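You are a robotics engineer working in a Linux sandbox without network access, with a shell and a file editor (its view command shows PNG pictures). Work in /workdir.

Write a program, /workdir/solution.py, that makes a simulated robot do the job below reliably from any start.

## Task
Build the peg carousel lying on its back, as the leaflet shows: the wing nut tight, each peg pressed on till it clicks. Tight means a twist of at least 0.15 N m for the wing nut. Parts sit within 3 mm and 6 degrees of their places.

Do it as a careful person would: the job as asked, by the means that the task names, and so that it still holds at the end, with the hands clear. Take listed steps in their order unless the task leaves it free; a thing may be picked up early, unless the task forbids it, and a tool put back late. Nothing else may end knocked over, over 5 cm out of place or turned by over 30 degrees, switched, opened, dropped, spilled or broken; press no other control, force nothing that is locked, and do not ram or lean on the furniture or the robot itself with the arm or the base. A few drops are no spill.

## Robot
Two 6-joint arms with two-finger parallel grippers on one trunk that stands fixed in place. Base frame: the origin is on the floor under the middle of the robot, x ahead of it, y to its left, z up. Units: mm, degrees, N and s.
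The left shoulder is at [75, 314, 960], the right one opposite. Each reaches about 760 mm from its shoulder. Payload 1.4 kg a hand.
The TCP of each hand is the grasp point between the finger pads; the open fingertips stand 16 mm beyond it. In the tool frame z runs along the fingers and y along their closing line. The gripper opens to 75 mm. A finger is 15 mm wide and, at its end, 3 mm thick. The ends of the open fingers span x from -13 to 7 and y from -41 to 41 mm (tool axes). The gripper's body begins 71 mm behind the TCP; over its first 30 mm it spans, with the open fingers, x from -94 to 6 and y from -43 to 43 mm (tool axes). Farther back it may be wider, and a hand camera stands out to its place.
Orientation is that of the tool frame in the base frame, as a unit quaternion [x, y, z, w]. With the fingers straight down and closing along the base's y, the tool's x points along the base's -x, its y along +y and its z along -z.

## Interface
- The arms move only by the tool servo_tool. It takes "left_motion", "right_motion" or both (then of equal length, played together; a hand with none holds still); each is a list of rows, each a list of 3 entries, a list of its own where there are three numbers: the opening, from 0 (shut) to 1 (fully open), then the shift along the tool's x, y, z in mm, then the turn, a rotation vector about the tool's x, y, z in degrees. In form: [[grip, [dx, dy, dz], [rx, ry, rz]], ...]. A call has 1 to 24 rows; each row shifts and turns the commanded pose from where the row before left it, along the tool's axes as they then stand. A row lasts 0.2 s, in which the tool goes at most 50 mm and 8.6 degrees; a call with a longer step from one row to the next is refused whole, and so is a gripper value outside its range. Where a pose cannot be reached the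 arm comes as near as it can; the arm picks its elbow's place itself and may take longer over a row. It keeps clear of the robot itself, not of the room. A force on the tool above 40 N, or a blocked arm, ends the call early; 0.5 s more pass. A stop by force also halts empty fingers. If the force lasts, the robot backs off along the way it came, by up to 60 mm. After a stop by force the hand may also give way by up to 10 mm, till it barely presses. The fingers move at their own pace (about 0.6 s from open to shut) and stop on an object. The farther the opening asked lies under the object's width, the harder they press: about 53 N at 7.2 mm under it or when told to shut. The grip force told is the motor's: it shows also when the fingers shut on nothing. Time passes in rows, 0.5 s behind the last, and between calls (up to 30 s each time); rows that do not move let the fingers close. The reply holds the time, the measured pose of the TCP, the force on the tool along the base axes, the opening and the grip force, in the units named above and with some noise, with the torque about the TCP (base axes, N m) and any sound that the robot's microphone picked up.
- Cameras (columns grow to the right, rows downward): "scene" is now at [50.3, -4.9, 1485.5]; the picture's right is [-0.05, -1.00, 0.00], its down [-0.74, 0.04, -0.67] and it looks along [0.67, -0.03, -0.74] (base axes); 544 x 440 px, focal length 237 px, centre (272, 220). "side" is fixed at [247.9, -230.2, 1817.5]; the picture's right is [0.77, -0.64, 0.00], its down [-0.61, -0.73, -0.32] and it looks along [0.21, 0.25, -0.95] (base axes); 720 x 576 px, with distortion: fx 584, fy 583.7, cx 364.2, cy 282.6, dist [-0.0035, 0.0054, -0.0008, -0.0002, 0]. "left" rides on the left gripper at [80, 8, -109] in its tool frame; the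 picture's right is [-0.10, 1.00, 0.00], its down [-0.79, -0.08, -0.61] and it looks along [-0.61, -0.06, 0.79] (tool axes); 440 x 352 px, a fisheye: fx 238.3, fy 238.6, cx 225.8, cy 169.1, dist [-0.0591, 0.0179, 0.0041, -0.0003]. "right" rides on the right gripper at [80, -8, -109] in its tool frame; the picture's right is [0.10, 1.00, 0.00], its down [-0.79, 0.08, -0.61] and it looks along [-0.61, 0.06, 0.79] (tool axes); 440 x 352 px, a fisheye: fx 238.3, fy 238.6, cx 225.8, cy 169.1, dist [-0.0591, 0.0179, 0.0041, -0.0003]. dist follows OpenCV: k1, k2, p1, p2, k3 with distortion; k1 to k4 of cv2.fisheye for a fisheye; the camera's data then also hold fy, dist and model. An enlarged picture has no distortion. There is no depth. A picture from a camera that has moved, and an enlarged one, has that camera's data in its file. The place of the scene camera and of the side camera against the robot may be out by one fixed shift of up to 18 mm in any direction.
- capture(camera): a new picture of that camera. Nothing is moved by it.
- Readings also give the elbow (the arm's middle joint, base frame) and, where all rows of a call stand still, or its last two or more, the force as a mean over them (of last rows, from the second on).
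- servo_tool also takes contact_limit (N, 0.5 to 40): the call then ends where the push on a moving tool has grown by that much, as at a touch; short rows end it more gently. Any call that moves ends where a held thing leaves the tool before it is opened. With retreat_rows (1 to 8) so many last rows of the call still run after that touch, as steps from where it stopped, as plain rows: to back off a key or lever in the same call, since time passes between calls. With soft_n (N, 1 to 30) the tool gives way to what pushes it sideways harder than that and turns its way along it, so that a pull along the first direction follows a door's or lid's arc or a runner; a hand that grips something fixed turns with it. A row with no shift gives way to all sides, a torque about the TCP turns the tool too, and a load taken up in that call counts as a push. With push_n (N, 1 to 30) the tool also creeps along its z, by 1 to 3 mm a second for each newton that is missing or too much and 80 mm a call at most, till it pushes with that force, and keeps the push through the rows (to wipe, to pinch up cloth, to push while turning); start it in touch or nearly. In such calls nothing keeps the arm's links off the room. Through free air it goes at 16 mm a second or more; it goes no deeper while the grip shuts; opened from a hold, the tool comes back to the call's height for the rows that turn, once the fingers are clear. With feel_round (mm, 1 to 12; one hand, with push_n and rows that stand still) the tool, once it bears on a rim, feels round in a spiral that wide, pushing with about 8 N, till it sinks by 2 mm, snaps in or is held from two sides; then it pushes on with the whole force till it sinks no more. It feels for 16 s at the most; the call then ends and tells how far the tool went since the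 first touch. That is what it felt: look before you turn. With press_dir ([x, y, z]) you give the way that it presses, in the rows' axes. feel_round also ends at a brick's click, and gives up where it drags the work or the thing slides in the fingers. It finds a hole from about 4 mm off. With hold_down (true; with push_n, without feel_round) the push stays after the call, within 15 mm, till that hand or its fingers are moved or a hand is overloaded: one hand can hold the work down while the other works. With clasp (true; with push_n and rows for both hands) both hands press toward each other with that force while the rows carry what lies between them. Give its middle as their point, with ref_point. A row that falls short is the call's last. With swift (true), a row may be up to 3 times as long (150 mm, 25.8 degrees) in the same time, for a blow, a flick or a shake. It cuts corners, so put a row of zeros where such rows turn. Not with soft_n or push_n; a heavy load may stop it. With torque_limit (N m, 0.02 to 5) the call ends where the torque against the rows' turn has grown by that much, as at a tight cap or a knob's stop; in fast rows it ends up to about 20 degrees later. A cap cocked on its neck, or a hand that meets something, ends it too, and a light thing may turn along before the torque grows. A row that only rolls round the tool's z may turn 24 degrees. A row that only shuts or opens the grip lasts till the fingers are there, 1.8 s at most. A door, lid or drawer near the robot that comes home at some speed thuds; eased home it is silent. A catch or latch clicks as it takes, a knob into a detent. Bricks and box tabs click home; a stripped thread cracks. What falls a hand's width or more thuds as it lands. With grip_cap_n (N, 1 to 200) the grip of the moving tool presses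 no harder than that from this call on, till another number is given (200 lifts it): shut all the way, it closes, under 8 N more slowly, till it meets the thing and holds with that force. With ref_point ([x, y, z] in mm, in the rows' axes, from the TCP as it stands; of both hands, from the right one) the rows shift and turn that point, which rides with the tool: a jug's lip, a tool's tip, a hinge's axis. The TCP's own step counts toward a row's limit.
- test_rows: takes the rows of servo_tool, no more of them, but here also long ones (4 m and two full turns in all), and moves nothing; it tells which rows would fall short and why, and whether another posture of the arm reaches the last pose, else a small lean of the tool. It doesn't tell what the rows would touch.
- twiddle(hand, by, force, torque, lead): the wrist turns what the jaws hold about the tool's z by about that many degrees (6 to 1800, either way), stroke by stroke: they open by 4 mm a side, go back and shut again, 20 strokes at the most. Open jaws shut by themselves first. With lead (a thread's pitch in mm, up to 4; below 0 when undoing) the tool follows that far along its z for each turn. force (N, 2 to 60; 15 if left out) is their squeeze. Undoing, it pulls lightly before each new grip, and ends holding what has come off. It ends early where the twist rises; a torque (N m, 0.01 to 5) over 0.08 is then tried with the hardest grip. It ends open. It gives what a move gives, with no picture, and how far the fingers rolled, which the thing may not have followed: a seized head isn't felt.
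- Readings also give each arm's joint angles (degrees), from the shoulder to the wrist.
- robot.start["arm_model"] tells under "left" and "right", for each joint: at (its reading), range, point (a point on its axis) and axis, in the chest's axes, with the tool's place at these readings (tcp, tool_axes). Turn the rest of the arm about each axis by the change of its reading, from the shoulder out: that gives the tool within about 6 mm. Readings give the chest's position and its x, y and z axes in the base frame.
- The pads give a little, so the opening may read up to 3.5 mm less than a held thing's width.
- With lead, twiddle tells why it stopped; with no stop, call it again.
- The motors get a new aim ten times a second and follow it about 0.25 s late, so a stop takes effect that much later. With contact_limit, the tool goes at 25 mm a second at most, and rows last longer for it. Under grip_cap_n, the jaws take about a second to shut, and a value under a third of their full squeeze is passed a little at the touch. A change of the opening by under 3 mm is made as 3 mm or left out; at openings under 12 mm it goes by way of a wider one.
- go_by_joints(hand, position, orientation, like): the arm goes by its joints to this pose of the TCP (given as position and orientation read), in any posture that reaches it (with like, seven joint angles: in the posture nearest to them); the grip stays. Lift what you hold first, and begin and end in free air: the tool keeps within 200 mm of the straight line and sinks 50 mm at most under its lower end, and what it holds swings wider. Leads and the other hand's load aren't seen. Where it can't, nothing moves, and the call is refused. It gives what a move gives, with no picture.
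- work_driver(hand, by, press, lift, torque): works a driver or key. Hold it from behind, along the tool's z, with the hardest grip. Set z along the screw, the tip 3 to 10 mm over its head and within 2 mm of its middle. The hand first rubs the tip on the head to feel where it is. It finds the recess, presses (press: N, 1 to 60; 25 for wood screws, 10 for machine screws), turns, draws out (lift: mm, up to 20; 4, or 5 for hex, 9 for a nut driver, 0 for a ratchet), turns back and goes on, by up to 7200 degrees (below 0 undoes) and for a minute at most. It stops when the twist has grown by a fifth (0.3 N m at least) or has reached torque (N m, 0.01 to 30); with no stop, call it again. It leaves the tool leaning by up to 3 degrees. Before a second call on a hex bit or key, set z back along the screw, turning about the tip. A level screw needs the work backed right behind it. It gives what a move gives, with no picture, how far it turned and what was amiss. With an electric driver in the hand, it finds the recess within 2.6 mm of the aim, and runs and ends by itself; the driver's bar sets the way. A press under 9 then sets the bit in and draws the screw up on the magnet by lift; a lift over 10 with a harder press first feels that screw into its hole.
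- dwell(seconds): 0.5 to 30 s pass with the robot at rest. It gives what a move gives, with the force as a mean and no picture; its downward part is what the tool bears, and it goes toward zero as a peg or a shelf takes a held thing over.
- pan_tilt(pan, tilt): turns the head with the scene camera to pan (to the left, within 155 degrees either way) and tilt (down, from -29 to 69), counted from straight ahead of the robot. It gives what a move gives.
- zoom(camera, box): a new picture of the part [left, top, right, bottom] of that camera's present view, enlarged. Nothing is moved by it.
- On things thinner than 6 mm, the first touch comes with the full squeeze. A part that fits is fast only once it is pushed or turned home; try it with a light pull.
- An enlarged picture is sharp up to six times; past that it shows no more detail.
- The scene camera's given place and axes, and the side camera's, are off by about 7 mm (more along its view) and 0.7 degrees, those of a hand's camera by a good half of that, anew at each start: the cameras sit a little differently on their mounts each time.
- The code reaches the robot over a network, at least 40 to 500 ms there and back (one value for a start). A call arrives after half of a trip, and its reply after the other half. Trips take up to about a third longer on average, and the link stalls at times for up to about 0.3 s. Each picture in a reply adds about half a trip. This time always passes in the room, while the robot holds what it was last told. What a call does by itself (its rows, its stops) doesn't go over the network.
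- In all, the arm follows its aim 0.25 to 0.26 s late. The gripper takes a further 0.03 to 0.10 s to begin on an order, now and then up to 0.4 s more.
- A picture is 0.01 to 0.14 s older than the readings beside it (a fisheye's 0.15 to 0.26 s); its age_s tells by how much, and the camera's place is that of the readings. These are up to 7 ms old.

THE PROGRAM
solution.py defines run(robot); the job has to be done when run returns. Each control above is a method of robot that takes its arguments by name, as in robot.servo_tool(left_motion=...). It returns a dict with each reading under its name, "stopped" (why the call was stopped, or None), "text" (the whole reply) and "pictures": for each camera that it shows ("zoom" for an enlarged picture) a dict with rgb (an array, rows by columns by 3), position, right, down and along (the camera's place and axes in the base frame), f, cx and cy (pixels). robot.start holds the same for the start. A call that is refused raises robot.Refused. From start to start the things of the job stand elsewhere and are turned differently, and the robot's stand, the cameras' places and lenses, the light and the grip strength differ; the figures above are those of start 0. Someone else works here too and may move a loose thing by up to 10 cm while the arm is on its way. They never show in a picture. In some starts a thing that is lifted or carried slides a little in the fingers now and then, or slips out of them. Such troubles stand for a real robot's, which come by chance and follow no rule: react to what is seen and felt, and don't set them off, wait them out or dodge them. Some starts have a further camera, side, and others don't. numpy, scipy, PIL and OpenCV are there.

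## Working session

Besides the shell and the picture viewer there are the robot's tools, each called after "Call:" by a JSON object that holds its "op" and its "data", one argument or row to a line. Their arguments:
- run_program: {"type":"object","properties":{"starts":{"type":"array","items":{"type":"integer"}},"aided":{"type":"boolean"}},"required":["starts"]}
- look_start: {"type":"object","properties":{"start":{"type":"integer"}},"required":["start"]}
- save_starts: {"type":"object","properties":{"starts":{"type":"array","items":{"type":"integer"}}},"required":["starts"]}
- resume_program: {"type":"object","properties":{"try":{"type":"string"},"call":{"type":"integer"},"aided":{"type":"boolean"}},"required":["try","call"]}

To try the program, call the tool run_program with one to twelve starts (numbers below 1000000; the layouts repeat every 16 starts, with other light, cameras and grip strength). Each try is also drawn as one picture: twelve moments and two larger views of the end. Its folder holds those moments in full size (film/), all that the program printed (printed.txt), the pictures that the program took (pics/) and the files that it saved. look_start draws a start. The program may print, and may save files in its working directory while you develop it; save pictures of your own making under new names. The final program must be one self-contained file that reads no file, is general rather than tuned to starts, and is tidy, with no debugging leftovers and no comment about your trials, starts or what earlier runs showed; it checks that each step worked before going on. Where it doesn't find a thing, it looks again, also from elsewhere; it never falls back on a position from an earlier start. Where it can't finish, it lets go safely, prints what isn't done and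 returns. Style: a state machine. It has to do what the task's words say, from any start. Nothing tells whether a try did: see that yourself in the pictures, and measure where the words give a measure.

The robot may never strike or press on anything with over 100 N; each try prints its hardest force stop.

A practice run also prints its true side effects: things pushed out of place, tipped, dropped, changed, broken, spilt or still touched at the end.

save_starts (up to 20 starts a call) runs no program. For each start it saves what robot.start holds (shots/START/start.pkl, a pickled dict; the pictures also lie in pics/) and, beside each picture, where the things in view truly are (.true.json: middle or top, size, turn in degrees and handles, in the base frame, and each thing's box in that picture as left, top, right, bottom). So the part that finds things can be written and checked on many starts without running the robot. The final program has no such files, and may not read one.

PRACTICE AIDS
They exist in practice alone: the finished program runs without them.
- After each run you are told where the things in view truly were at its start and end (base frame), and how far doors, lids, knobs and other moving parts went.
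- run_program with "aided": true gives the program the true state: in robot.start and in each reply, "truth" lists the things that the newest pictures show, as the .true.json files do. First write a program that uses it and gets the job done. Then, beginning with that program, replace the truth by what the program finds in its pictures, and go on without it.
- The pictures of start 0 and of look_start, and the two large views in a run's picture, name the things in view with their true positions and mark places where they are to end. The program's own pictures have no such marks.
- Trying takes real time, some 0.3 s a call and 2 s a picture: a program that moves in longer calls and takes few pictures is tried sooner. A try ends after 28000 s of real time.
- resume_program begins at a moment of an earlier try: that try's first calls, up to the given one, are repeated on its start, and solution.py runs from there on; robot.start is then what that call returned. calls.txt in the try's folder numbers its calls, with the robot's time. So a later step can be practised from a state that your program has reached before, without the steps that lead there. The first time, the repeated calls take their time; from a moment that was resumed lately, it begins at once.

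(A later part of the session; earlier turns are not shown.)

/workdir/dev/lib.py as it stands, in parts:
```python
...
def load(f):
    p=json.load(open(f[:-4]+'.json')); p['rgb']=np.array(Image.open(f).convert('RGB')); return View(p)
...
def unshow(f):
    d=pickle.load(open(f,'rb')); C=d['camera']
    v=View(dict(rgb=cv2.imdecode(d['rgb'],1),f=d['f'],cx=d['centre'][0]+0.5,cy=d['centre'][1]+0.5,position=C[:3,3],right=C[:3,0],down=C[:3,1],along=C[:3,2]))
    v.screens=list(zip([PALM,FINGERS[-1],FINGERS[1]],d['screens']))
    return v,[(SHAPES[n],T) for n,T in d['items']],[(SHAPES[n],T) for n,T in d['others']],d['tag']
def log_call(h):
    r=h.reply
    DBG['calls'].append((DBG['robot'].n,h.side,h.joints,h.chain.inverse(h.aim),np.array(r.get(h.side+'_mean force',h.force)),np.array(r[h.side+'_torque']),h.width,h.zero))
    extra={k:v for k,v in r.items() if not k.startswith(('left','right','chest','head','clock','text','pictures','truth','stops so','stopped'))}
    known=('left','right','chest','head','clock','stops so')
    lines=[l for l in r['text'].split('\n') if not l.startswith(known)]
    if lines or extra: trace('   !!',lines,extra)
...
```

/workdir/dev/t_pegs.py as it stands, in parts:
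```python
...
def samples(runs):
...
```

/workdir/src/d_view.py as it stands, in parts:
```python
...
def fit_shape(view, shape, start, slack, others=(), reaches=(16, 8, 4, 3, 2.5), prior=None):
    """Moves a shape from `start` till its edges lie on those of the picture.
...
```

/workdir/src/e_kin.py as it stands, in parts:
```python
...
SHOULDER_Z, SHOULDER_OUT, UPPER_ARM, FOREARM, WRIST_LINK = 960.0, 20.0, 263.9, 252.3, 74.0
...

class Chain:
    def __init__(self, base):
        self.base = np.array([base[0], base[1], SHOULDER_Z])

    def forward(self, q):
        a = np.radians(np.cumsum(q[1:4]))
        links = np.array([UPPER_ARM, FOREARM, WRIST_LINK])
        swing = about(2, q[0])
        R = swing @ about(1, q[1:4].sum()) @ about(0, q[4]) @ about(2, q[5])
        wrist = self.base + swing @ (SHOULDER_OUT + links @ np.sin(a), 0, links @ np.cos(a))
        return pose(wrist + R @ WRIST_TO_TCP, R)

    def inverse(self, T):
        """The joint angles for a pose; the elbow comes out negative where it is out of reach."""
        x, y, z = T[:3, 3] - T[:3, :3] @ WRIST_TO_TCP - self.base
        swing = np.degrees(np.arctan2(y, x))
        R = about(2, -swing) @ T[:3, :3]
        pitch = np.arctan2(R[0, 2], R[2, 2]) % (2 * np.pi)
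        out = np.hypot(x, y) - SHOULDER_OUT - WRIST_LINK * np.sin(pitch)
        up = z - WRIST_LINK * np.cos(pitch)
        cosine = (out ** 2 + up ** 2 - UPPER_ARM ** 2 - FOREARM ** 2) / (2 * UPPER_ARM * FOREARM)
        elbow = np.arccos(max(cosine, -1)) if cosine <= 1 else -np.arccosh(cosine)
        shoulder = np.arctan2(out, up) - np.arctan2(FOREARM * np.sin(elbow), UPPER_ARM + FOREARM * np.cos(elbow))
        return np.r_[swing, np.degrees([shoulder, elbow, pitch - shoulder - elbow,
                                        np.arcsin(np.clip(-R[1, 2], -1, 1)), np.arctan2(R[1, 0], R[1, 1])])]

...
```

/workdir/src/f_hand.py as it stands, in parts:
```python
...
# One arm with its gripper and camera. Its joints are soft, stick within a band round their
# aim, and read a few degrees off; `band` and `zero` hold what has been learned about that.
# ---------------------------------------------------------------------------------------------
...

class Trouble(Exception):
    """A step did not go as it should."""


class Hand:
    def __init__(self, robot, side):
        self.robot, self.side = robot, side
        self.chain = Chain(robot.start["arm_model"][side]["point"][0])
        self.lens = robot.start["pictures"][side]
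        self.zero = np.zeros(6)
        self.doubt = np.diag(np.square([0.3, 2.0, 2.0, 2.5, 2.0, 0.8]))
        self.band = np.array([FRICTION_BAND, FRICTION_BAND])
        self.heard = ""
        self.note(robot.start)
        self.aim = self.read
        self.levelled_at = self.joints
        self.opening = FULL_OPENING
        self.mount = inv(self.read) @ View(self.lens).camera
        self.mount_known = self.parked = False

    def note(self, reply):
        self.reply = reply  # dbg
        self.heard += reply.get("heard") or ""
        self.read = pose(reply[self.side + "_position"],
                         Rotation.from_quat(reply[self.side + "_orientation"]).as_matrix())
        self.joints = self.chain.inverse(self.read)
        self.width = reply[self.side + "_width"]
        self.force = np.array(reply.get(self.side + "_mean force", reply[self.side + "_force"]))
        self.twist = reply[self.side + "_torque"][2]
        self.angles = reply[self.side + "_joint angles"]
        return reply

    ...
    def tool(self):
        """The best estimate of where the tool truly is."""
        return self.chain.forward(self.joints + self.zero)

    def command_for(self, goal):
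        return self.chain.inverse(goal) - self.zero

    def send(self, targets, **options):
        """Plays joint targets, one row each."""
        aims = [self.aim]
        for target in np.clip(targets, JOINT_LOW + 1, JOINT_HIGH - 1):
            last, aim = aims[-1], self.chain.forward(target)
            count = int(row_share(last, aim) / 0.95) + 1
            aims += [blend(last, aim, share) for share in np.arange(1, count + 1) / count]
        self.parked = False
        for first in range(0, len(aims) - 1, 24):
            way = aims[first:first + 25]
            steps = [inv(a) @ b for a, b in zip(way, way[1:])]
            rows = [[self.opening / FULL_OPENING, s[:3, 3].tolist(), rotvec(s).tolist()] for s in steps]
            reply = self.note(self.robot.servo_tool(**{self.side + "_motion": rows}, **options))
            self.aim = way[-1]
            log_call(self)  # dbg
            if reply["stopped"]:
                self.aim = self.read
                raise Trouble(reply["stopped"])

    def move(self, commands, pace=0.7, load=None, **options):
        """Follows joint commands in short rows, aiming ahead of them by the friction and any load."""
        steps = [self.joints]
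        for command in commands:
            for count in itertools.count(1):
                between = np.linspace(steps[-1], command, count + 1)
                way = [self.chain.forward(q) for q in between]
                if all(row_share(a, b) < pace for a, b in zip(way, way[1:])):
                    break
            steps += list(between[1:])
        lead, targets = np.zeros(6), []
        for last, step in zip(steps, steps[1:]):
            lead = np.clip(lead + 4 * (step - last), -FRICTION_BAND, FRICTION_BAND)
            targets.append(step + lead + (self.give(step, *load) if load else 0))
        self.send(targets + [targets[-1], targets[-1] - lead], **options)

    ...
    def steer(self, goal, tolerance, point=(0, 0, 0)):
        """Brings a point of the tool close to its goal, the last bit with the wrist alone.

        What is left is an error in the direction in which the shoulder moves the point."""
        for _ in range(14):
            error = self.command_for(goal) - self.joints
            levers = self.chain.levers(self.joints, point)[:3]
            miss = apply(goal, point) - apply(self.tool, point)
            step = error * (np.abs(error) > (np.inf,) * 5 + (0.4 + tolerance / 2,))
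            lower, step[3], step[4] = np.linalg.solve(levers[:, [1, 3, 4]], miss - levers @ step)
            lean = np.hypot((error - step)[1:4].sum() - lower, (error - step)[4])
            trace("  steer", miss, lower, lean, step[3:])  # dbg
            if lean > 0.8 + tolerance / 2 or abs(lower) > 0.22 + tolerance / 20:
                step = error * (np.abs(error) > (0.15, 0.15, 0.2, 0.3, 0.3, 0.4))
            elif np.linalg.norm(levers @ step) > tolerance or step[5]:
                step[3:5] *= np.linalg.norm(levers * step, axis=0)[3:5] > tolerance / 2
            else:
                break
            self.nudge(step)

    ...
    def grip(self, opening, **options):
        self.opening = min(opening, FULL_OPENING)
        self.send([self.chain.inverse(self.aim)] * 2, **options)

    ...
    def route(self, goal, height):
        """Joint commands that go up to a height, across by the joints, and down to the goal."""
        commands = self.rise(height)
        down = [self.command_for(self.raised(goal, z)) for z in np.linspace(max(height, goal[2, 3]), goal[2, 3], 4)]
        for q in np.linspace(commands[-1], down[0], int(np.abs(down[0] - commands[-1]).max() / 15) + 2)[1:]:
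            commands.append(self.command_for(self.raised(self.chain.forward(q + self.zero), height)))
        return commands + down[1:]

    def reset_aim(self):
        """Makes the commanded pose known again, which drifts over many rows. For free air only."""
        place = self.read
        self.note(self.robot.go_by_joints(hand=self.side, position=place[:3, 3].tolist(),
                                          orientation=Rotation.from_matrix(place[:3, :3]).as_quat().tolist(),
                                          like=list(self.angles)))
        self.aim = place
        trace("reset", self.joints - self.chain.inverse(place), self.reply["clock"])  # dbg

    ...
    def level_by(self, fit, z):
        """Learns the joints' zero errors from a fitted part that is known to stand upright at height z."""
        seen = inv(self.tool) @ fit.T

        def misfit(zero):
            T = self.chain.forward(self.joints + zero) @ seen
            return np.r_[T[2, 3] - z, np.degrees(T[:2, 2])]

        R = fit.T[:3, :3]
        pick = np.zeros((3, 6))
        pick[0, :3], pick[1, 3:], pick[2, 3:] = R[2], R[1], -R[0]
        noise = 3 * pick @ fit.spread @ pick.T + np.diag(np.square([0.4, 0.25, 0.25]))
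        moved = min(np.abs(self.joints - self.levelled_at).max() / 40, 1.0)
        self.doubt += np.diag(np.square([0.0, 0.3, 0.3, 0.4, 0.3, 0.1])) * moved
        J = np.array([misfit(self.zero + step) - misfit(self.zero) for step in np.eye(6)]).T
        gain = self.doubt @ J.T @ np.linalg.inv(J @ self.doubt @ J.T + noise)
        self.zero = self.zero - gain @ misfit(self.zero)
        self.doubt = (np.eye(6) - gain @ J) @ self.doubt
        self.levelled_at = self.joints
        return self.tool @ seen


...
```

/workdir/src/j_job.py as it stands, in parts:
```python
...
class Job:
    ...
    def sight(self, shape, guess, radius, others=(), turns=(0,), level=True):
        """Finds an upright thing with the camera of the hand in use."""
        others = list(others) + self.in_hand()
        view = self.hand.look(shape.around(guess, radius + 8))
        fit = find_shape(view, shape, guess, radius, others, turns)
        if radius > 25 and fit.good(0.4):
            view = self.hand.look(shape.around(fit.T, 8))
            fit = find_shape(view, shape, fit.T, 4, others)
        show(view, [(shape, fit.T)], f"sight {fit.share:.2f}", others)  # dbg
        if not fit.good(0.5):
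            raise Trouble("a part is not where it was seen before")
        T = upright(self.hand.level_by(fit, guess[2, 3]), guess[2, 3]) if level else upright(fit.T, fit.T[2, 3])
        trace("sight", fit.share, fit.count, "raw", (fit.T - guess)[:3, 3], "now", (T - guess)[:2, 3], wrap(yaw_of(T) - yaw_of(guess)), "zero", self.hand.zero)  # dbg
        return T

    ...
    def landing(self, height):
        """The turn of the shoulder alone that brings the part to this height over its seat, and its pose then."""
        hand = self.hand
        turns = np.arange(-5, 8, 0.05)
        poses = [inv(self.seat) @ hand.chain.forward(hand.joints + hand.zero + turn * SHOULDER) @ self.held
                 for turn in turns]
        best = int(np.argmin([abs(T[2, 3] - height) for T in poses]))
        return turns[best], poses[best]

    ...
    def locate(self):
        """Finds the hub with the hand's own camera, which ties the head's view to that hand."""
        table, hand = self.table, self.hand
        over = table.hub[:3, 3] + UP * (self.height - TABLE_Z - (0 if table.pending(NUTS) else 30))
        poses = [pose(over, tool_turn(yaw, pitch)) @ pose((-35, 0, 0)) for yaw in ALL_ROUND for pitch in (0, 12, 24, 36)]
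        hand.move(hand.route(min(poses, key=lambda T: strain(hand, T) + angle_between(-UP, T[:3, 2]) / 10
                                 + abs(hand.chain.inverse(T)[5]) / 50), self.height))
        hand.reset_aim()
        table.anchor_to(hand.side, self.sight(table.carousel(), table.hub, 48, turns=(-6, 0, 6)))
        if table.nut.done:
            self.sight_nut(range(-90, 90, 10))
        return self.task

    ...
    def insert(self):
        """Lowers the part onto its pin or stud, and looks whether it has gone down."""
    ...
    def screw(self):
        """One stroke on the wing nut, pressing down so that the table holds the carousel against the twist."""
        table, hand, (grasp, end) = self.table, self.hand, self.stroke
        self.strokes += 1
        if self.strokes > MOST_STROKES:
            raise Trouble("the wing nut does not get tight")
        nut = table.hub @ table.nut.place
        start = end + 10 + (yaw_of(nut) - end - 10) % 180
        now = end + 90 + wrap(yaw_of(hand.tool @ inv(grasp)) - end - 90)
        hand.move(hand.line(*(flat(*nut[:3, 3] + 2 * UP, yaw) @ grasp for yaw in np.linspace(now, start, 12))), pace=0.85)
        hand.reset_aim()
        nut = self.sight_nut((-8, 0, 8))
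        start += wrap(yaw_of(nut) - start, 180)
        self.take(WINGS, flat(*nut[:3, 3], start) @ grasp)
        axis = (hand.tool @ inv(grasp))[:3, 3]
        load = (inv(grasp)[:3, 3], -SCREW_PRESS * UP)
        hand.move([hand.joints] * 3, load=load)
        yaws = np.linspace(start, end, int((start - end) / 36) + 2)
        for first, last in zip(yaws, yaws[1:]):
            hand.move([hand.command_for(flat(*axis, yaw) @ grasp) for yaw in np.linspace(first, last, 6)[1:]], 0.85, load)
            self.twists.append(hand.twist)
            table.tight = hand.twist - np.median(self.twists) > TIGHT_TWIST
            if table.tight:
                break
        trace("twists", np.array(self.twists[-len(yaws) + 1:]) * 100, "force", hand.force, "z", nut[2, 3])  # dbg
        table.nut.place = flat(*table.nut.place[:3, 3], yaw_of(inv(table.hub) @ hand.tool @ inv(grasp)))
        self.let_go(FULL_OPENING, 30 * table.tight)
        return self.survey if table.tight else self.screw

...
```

```bash
cd /workdir && cp -r src src_bak032 && python - <<'E'
p='src/e_kin.py'; s=open(p).read()
s=s.replace('''

class Chain:
    def __init__(self, base):
        self.base = np.array([base[0], base[1], SHOULDER_Z])

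    def forward(self, q):
''','''WORKING_POSTURE = np.array([0.0, 47.5, 64.0, 68.5, 0.0, 0.0])


class Chain:
    """An arm whose joints read short by `zero`. At the working posture the TCP's place reads true even so."""

    def __init__(self, shoulder, zero=np.zeros(6)):
        self.base, self.zero = np.array([shoulder[0], shoulder[1], SHOULDER_Z]), zero
        self.base = self.base + (self.forward(WORKING_POSTURE - zero) - self.forward(WORKING_POSTURE))[:3, 3]

    def forward(self, q):
        q = q + self.zero
''')
s=s.replace('np.arctan2(R[1, 0], R[1, 1])])]','np.arctan2(R[1, 0], R[1, 1])])] - self.zero')
open(p,'w').write(s)

p='src/f_hand.py'; s=open(p).read()
s=s.replace('''        self.chain = Chain(robot.start["arm_model"][side]["point"][0])
''','''        self.chain = self.nominal = Chain(robot.start["arm_model"][side]["point"][0])
''')
s=s.replace('''        self.zero = np.zeros(6)
        self.doubt = np.diag(np.square([0.3, 2.0, 2.0, 2.5, 2.0, 0.8]))
''','''        self.doubt = np.diag(np.square([0.4, 1.2, 1.2, 3.0, 2.0, 1.2]))
''')
s=s.replace('`band` and `zero` hold','`band` and `chain` hold')
s=s.replace('self.joints = self.chain.inverse(self.read)','self.joints = self.nominal.inverse(self.read)')
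s=s.replace('''        return self.chain.forward(self.joints + self.zero)

    def command_for(self, goal):
        return self.chain.inverse(goal) - self.zero
''','''        return self.chain.forward(self.joints)
''')
s=s.replace('self.command_for(','self.chain.inverse(')
s=s.replace('last, aim = aims[-1], self.chain.forward(target)','last, aim = aims[-1], self.nominal.forward(target)')
s=s.replace('self.send([self.chain.inverse(self.aim)] * 2','self.send([self.nominal.inverse(self.aim)] * 2')
s=s.replace('self.chain.forward(q + self.zero)','self.chain.forward(q)')
s=s.replace('self.joints - self.chain.inverse(place)','self.joints - self.nominal.inverse(place)')
s=s.replace('T = self.chain.forward(self.joints + zero) @ seen','T = Chain(self.nominal.base, zero).forward(self.joints) @ seen')
i=s.index('        noise = 3 * pick'); j=s.index('        self.levelled_at = self.joints\n        return')
s=s[:i]+'''        noise = 3 * pick @ fit.spread @ pick.T + np.diag(np.square(NOISE))
        moved = min(np.abs(self.joints - self.levelled_at).max() / 40, 1.0)
        self.doubt += np.diag(np.square(DRIFT)) * moved
        zero = self.chain.zero
        J = np.array([misfit(zero + step) - misfit(zero) for step in np.eye(6)]).T
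        gain = self.doubt @ J.T @ np.linalg.inv(J @ self.doubt @ J.T + noise)
        self.chain = Chain(self.nominal.base, zero - gain @ misfit(zero))
        self.doubt = (np.eye(6) - gain @ J) @ self.doubt
'''+s[j:]
s=s.replace('''

class Trouble(''','''NOISE = [0.7, 0.4, 0.4]
DRIFT = [0.0, 0.08, 0.08, 0.15, 0.15, 0.05]


class Trouble(''')
open(p,'w').write(s)
p='src/j_job.py'; s=open(p).read()
s=s.replace('hand.joints + hand.zero + turn','hand.joints + turn').replace('hand.command_for(','hand.chain.inverse(').replace('hand.zero','hand.chain.zero')
open(p,'w').write(s)
p='dev/lib.py'; s=open(p).read()
s=s.replace('h.chain.inverse(h.aim)','h.nominal.inverse(h.aim)').replace('h.width,h.zero','h.width,h.chain.zero')
open(p,'w').write(s)
E
cat > dev/t_ekf.py <<'E'
import sys; sys.path.insert(0,'/workdir/dev')
from t_pegs import *
import lib
def records(r):
    C=pickle.load(open(f'{r}/calls.pkl','rb')); out=[]
    S={n:(recs,off,true) for _,n,recs,off,true in samples([r])}
    firsts=set()
    for f in sorted(glob.glob(f'{r}/dbg_*')):
        n=int(os.path.basename(f).split('_')[1]); tag=pickle.load(open(f,'rb'))['tag'].split()
        if tag[0]=='first': firsts.add(n+1)
        if tag[0] not in('sight','hub','whole') or float(tag[1])<0.5 or tag[0]!='sight' and n not in firsts: continue
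        v,items,others,_=unshow(f); c=[c for c in C if c[0]<n][-1]; sh,T=items[0]
        if sh is NUT and T[2,3]>755: continue
        if tag[0]=='whole': out.append(('peg',n,c[1],c[2],v.screens[0][1],S[n])); continue
        fit=fit_shape(v,sh,T,(10,10,10,4,4,8),others,(3,2.5))
        out.append(('level',n,c[1],c[2],inv(v.screens[0][1])@T,fit.spread,740 if sh is HUB else 744,NAMES[id(sh)]))
    return out
def mk(side):
    h=Hand.__new__(Hand); h.chain=h.nominal=Chain(pickle.load(open('shots/0/start.pkl','rb'))['arm_model'][side]['point'][0]); h.doubt=np.diag(np.square([0.4, 1.2, 1.2, 3.0, 2.0, 1.2])); h.levelled_at=np.zeros(6); return h
if __name__=='__main__':
    R={r:records(r) for r in ['runs/032_start18','runs/032_start19','runs/032_start24']}
    for noise,drift in (([0.7,0.4,0.4],1),([0.7,0.4,0.4],0.3),([1.0,0.6,0.6],0.5),([0.5,0.3,0.3],2)):
      lib.NOISE=noise; lib.DRIFT=np.array([0.0,0.08,0.08,0.15,0.15,0.05])*drift; E=[]; I={}
      for r,recs in R.items():
        H={s:mk(s) for s in('left','right')}
        for rec in recs:
            h=H[rec[2]]; h.joints=rec[3]
            if rec[0]=='level':
                T=h.tool@rec[4]; I.setdefault(rec[7],[]).append([T[2,3]-rec[6],*np.degrees(T[:2,2])]); h.level_by(Fit(T,spread=rec[5]),rec[6])
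            else:
                rr,off,true=rec[5]; P=h.tool@inv(rec[4])@rr['held'][1][0][1]
                E.append((P[2,3]-757.4-true[2],off[2]-true[2]))
      E=np.array(E); print(noise,drift,'FK z err',E[:,0],'\n mean',E.mean(0),'std',E.std(0))
      print({k:(np.median(v,0),1.48*np.median(np.abs(v-np.median(v,0)),0)) for k,v in I.items()})
E
python dev/t_ekf.py
```

```text
[0.7, 0.4, 0.4] 1 FK z err [-2.6 -2.   0.3  1.4 -1.8 -0.9  0.4 -0.6 -1.2  1.3  1.9 -0.8  0.4 -2.7 -1.4 -3.1 -2.6 -2.1] 
 mean [-0.9 -0.1] std [1.5 2.1]
{'hub': (array([ 0.4,  0.1, -0.1]), array([1.3, 0.4, 0.9])), 'arm': (array([-0.7,  0.1, -0.5]), array([0.8, 0.3, 0.5])), 'disc': (array([-1.7, -0.3,  0.3]), array([0.5, 0.3, 0.2])), 'nut': (array([-2. , -0.5,  0.5]), array([1.2, 0.2, 0.2])), 'peg': (array([-2. ,  0. ,  0.3]), array([1.4, 0.2, 0.6]))}
[0.7, 0.4, 0.4] 0.3 FK z err [-2.6 -2.1  0.4  1.5 -1.8 -1.1  0.2 -1.3 -0.9  1.3  1.8 -0.8  0.4 -2.6 -1.4 -3.1 -2.6 -2.2] 
 mean [-0.9 -0.1] std [1.5 2.1]
{'hub': (array([ 0.5,  0.1, -0. ]), array([1.2, 0.3, 0.9])), 'arm': (array([-0.7,  0.2, -0.6]), array([0.8, 0.3, 0.4])), 'disc': (array([-1.8, -0.3,  0.3]), array([0.5, 0.3, 0.2])), 'nut': (array([-2.1, -0.5,  0.4]), array([1.1, 0. , 0.2])), 'peg': (array([-2.1,  0.1,  0.2]), array([1.4, 0.2, 0.7]))}
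[1.0, 0.6, 0.6] 0.5 FK z err [-2.6 -1.9  0.4  1.5 -1.7 -1.   0.4 -1.2 -0.8  1.4  1.8 -0.9  0.3 -2.7 -1.5 -3.2 -2.6 -2.2] 
 mean [-0.9 -0.1] std [1.5 2.1]
{'hub': (array([ 0.5,  0.1, -0.1]), array([1.2, 0.3, 0.9])), 'arm': (array([-0.7,  0.1, -0.6]), array([0.6, 0.3, 0.5])), 'disc': (array([-1.8, -0.3,  0.3]), array([0.6, 0.4, 0.2])), 'nut': (array([-2. , -0.5,  0.5]), array([1.1, 0.1, 0.2])), 'peg': (array([-2. ,  0.1,  0.2]), array([1.5, 0.2, 0.7]))}
[0.5, 0.3, 0.3] 2 FK z err [-2.6 -1.6 -0.   1.4 -1.8 -0.8  0.5  0.2 -2.2  1.1  2.  -0.7  0.6 -2.6 -1.3 -2.9 -2.6 -1.8] 
 mean [-0.8 -0.1] std [1.5 2.1]
{'hub': (array([ 0.4,  0.1, -0.1]), array([1.4, 0.4, 1. ])), 'arm': (array([-0.8,  0.1, -0.5]), array([0.9, 0.4, 0.5])), 'disc': (array([-1.6, -0.3,  0.2]), array([0.5, 0.4, 0.2])), 'nut': (array([-1.9, -0.7,  0.5]), array([1.5, 0.5, 0.3])), 'peg': (array([-1.9, -0. ,  0.3]), array([1.4, 0.2, 0.4]))}
```

```bash
cd /workdir && wc -l src/*.py dev/lib.py && cat src/a_head.py src/b_shapes.py src/c_parts.py
```

```text
   98 src/a_head.py
  135 src/b_shapes.py
   75 src/c_parts.py
  244 src/d_view.py
   58 src/e_kin.py
  213 src/f_hand.py
  134 src/g_find.py
  201 src/h_plan.py
  103 src/i_table.py
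  424 src/j_job.py
  119 dev/lib.py
 1804 total
import itertools

import cv2
import numpy as np
from scipy import ndimage
from scipy.spatial import ConvexHull, KDTree
from scipy.spatial.transform import Rotation

# ---------------------------------------------------------------------------------------------
# Poses (4 x 4 matrices; mm and degrees)
# ---------------------------------------------------------------------------------------------
UP = np.array([0.0, 0.0, 1.0])


def unit(v):
    v = np.asarray(v, float)
    return v / (np.linalg.norm(v, axis=-1, keepdims=True) + 1e-12)


def wrap(angle, period=360.0):
    return (angle + period / 2) % period - period / 2


def rot(vector):
    return Rotation.from_rotvec(vector, degrees=True).as_matrix()


def about(axis, angle):
    c, s = np.cos(np.radians(angle)), np.sin(np.radians(angle))
    i, j = (axis + 1) % 3, (axis + 2) % 3
    R = np.eye(3)
    R[i, i], R[i, j], R[j, i], R[j, j] = c, -s, s, c
    return R


def rotvec(matrix):
    return Rotation.from_matrix(matrix[:3, :3]).as_rotvec(degrees=True)


def pose(place=(0, 0, 0), turn=None):
    T = np.eye(4)
    T[:3, 3] = place
    if turn is not None:
        T[:3, :3] = turn
    return T


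def flat(x, y, z, yaw):
    return pose((x, y, z), about(2, yaw))


def inv(T):
    return pose(-T[:3, :3].T @ T[:3, 3], T[:3, :3].T)


def apply(T, points):
    return np.asarray(points, float) @ T[:3, :3].T + T[:3, 3]


def shifted(T, by):
    return pose(T[:3, 3] + by, T[:3, :3])


def blend(A, B, share):
    return shifted(A @ pose(turn=rot(share * rotvec(inv(A) @ B))), share * (B[:3, 3] - A[:3, 3]))


def apart(A, B):
    """The level distance between two poses."""
    return np.linalg.norm(A[:2, 3] - B[:2, 3])


def yaw_of(T):
    return np.degrees(np.arctan2(T[1, 0], T[0, 0]))


def upright(T, z):
    return flat(T[0, 3], T[1, 3], z, yaw_of(T))


def angle_between(a, b):
    return np.degrees(np.arccos(np.clip(unit(a) @ unit(b), -1, 1)))


def turn_onto(a, b):
    """The shortest rotation that takes direction a to direction b."""
    return rot(unit(np.cross(a, b)) * angle_between(a, b))


def heading(yaw):
    return np.array([np.cos(np.radians(yaw)), np.sin(np.radians(yaw)), 0.0])


def tool_turn(yaw, pitch=0.0, roll=0.0):
    """Fingers down, the camera looking toward `yaw`; a pitch leans the fingertips that way too."""
    return about(2, yaw) @ about(1, 180 - pitch) @ about(0, roll)


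# ---------------------------------------------------------------------------------------------
# Shapes: each part is a set of convex solids, with points sampled along their edges
# ---------------------------------------------------------------------------------------------
NOTHING, TEAL, PINK, YELLOW, WHITE, STEEL, BLACK, HIDDEN = range(8)
CHROMA = {TEAL: (-1.0, 0.55, 0.45), PINK: (0.85, -1.0, 0.15), YELLOW: (0.55, 0.45, -1.0)}


class Solid:
    """A convex body: its face planes, and edge points with the normals of the faces that meet."""

    def __init__(self, corners, colour, spacing=1.2):
        corners = np.asarray(corners, float)
        hull = ConvexHull(corners)
        self.colour = colour
        self.corners = corners[hull.vertices]
        self.planes = hull.equations[np.unique(hull.equations.round(3) + 0.0, axis=0,
                                               return_index=True)[1]]
        self.middle = (corners.max(0) + corners.min(0)) / 2
        self.radius = np.linalg.norm(corners - self.middle, axis=1).max()
        edges = []
        for face, (triangle, others) in enumerate(zip(hull.simplices, hull.neighbors)):
            for k, other in enumerate(others):
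                n1, n2 = hull.equations[face, :3], hull.equations[other, :3]
                if other < face or n1 @ n2 > 0.9995:
                    continue
                a, b = corners[np.delete(triangle, k)]
                count = max(1, int(np.linalg.norm(b - a) / spacing))
                for share in (np.arange(count) + 0.5) / count:
                    edges.append([a + share * (b - a), unit(b - a), n1, n2])
        self.edges = np.array(edges)


def ring(radius, z, at=(0, 0), sides=24):
    a = (np.arange(sides) + 0.5) * 2 * np.pi / sides
    radius = radius / np.cos(np.pi / sides) ** 0.8
    return np.c_[at[0] + radius * np.cos(a), at[1] + radius * np.sin(a), np.full(sides, z)]


def lathe(profile, colour, at=(0, 0), sides=24):
    return Solid(np.vstack([ring(r, z, at, sides) for r, z in profile]), colour)


def slab(outline, half, colour, spacing=1.2):
    """An outline in the x-z plane, drawn out to both sides along y."""
    return Solid([(x, y, z) for x, z in outline for y in (-half, half)], colour, spacing)


def rod(a, b, radius, colour):
    a, b = np.array(a, float), np.array(b, float)
    end = ring(radius, 0, sides=20) @ turn_onto(UP, b - a).T
    return Solid(np.vstack([a + end, b + end]), colour, 2.0)


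def rim(radius, z, slope=0.0, at=(0, 0), count=28):
    """The edge of a hole in a top face; `slope` is the rise of the hole's wall normal."""
    out = np.array([heading(a) for a in np.arange(count) * 360 / count])
    return np.stack([out * radius + (at[0], at[1], z), np.cross(UP, out),
                     np.tile(UP, (count, 1)), unit(slope * UP - out)], axis=1)


class Shape:
    pivots = ()

    def __init__(self, solids, rims=(), mute=()):
        """Solids listed in `mute` hide what is behind them, but their own edges are not used."""
        self.solids = list(solids) + list(mute)
        self.colour = solids[0].colour
        self.edges = np.vstack([s.edges for s in solids] + list(rims))
        self.is_rim = np.arange(len(self.edges)) >= sum(len(s.edges) for s in solids)
        self.corners = np.vstack([s.corners for s in solids])
        self.middle = (self.corners.max(0) + self.corners.min(0)) / 2
        self.box = np.array(list(itertools.product(*zip(self.corners.min(0), self.corners.max(0)))))
        self.outline = self.edges[np.linspace(0, len(self.edges) - 1, 70).astype(int), 0]

    def around(self, T, margin):
        """Points that span the posed shape and a margin round it."""
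        points = apply(T, self.corners[::len(self.corners) // 150 + 1])
        return (points[:, None] + margin * np.vstack([np.eye(3), -np.eye(3)]) * (1, 1, 0.5)).reshape(-1, 3)

    def distance(self, A, B):
        return np.linalg.norm(apply(A, self.box) - apply(B, self.box), axis=1).mean()

    def cast(self, origin, rays):
        """Distance, face normal and colour where each ray first meets the shape."""
        depth = np.full(len(rays), np.inf)
        normal = np.zeros((len(rays), 3))
        colour = np.zeros(len(rays), int)
        for solid in self.solids:
            to = solid.middle - origin
            near = np.flatnonzero(to @ to - (rays @ to) ** 2 < solid.radius ** 2)
            if not len(near):
                continue
            slope = rays[near] @ solid.planes[:, :3].T
            slope[np.abs(slope) < 1e-9] = 1e-9
            t = -(solid.planes[:, :3] @ origin + solid.planes[:, 3] + 0.02) / slope
            entries = np.where(slope < 0, t, -np.inf)
            enter = entries.max(1)
            hit = (enter < np.where(slope > 0, t, np.inf).min(1)) & (0 < enter) & (enter < depth[near])
            depth[near[hit]] = enter[hit]
            normal[near[hit]] = solid.planes[entries[hit].argmax(1), :3]
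            colour[near[hit]] = solid.colour
        return depth, normal, colour


def cast_all(things, origin, rays):
    """Like Shape.cast, for a list of (shape, pose) pairs."""
    depth = np.full(len(rays), np.inf)
    normal = np.zeros((len(rays), 3))
    colour = np.zeros(len(rays), int)
    for shape, T in things:
        d, n, c = shape.cast(apply(inv(T), origin), rays @ T[:3, :3])
        nearer = d < depth
        depth[nearer], normal[nearer], colour[nearer] = d[nearer], n[nearer] @ T[:3, :3].T, c[nearer]
    return depth, normal, colour


class Loaded(Shape):
    """A shape with other things riding on it, which hide parts of it."""

    def __init__(self, shape, riders):
        vars(self).update(vars(shape), bare=shape, things=[(shape, pose())] + list(riders))

    def cast(self, origin, rays):
        return cast_all(self.things, origin, rays)


class Jointed:
    """Shapes that move as one body, some of them swinging a little about upright pivots.

    Each member is a shape, its pose in the body, and the index of its pivot or None."""

    def __init__(self, members, pivots):
        self.members, self.pivots = members, pivots


# ---------------------------------------------------------------------------------------------
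# The parts of the kit, each with its origin at the bottom of its bore or stud, and the fingers
# ---------------------------------------------------------------------------------------------
TABLE_Z, TRAY_Z = 740.0, 744.0
PIN_RADIUS, PIN_TOP, CENTRE_STUD_TOP = 21.0, 15.8, 43.9
ARM_LENGTH, ARM_STUD, ARM_UNDERSIDE, ARM_TOP, ARM_STUD_TOP = 105.0, 96.0, 4.1, 17.4, 28.0
DISC_TOP, NUT_TOP, PEG_TOP = 10.0, 22.0, 74.0
HOOK_YAW = 30.0
HOOK_WIRE = np.array([(x, 0, 3) for x in range(46, 73, 2)] + [(92, 0, 3) + 20 * heading(a) for a in range(-180, 50, 6)])
SLOT_ORDER = (60, 0, 300, 240, 180, 120)


def hub_shape():
    solids = [lathe([(40.9, 0), (40.9, 3.35)], TEAL, sides=72),
              lathe([(3.9, 3.35), (3.9, 42.6), (2.8, CENTRE_STUD_TOP)], TEAL)]
    wall = [(x, side * (x * np.tan(np.pi / 6) - gap / np.cos(np.pi / 6)), z)
            for z, inner, gap in ((3.35, 30.7, 7.57), (13.7, 30.7, 7.57), (PIN_TOP, 31.0, 8.97))
            for x in (inner, 38.15) for side in (-1, 1)]
    for yaw in SLOT_ORDER:
        solids.append(lathe([(3.35, 3.35), (3.35, 14.5), (2.2, PIN_TOP)], TEAL,
                            at=heading(yaw)[:2] * PIN_RADIUS))
        solids.append(Solid(apply(flat(0, 0, 0, yaw + 30), wall), TEAL))
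    hook = heading(HOOK_YAW)
    return Shape(solids, mute=[rod(38 * hook + 3 * UP, 72 * hook + 3 * UP, 3.3, HIDDEN)])


def arm_shape():
    def block(x0, x1, z0, z1, half):
        return slab([(x0, z0), (x1, z0), (x0, z1), (x1, z1)], half, WHITE)

    return Shape([block(2.7, ARM_LENGTH, ARM_UNDERSIDE, ARM_TOP, 6.92),
                  lathe([(7.5, ARM_UNDERSIDE), (7.5, ARM_TOP)], WHITE, sides=36),
                  lathe([(3.5, ARM_TOP), (3.5, 26.9), (2.3, ARM_STUD_TOP)], WHITE, at=(ARM_STUD, 0)),
                  block(22.4, 33.55, 0, ARM_UNDERSIDE, 5.95),
                  block(88.9, 104.3, 0, ARM_UNDERSIDE, 5.95)], rims=[rim(3.82, ARM_TOP)])


def disc_shape():
    return Shape([lathe([(26.9, 0), (28, 1.3), (28, 8.6), (26.9, DISC_TOP)], YELLOW, sides=60)],
                 rims=[rim(6.0, DISC_TOP, 1.0)])


def nut_shape():
    wing = [(6.0, 0.6), (21.0, 9.8), (21.1, NUT_TOP), (13.0, NUT_TOP), (6.0, 11.9)]
    return Shape([lathe([(8.95, 0), (8.95, 11.5)], TEAL, sides=32)]
                 + [slab([(side * x, z) for x, z in wing], 2.53, TEAL) for side in (-1, 1)],
                 rims=[rim(4.4, 11.5)])


def peg_shape():
    leg = [(9.15, 13.35), (6.6, 13.35), (1.75, 41.5), (6.75, 41.5)]
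    jaw = [(1.75, 41.5), (6.75, 41.5), (5.6, 67.9), (3.05, PEG_TOP), (0.05, 70.85), (0.05, 57.0)]
    solids = [lathe([(7.5, 0), (7.5, 12.5)], PINK, sides=32)]
    solids += [slab([(side * x, z) for x, z in outline], 6.1, PINK)
               for outline in (leg, jaw) for side in (-1, 1)]
    return Shape(solids, mute=[rod((0, -6.4, 42), (0, 6.4, 42), 3.2, HIDDEN),
                               lathe([(7.4, 12), (7.4, 15), (6, 18)], HIDDEN)])


def finger_shape(side, colour, margin=0.0):
    """One finger in the tool frame, with its pad at y = 0."""
    sections = [(15.95 + margin, 6.4, -6.6, 0.0, 2.55), (-11.5, 7.2, -28.0, 0.4, 7.0),
                (-49.15, 6.9, -61.7, 3.0, 23.1), (-66.0, 6.8, -74.5, 3.0, 26.1)]
    return [Solid([(x, side * y, z) for z, front, back, inner, outer in pair
                   for x in (front + margin, back - margin) for y in (inner - margin, outer + margin)], colour)
            for pair in zip(sections, sections[1:])]


HUB, ARM, DISC, NUT, PEG = hub_shape(), arm_shape(), disc_shape(), nut_shape(), peg_shape()
FINGERS = {side: Shape(finger_shape(side, HIDDEN, 1.0)) for side in (-1, 1)}
PALM = Shape([slab([(8, -59), (8, -120), (-94, -120), (-94, -59)], 70, HIDDEN, spacing=50)])
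OPEN_FINGERS = Shape([Solid(solid.corners + (0, side * 37.5, 0), BLACK)
                      for side in (-1, 1) for solid in finger_shape(side, BLACK)], mute=PALM.solids)
```

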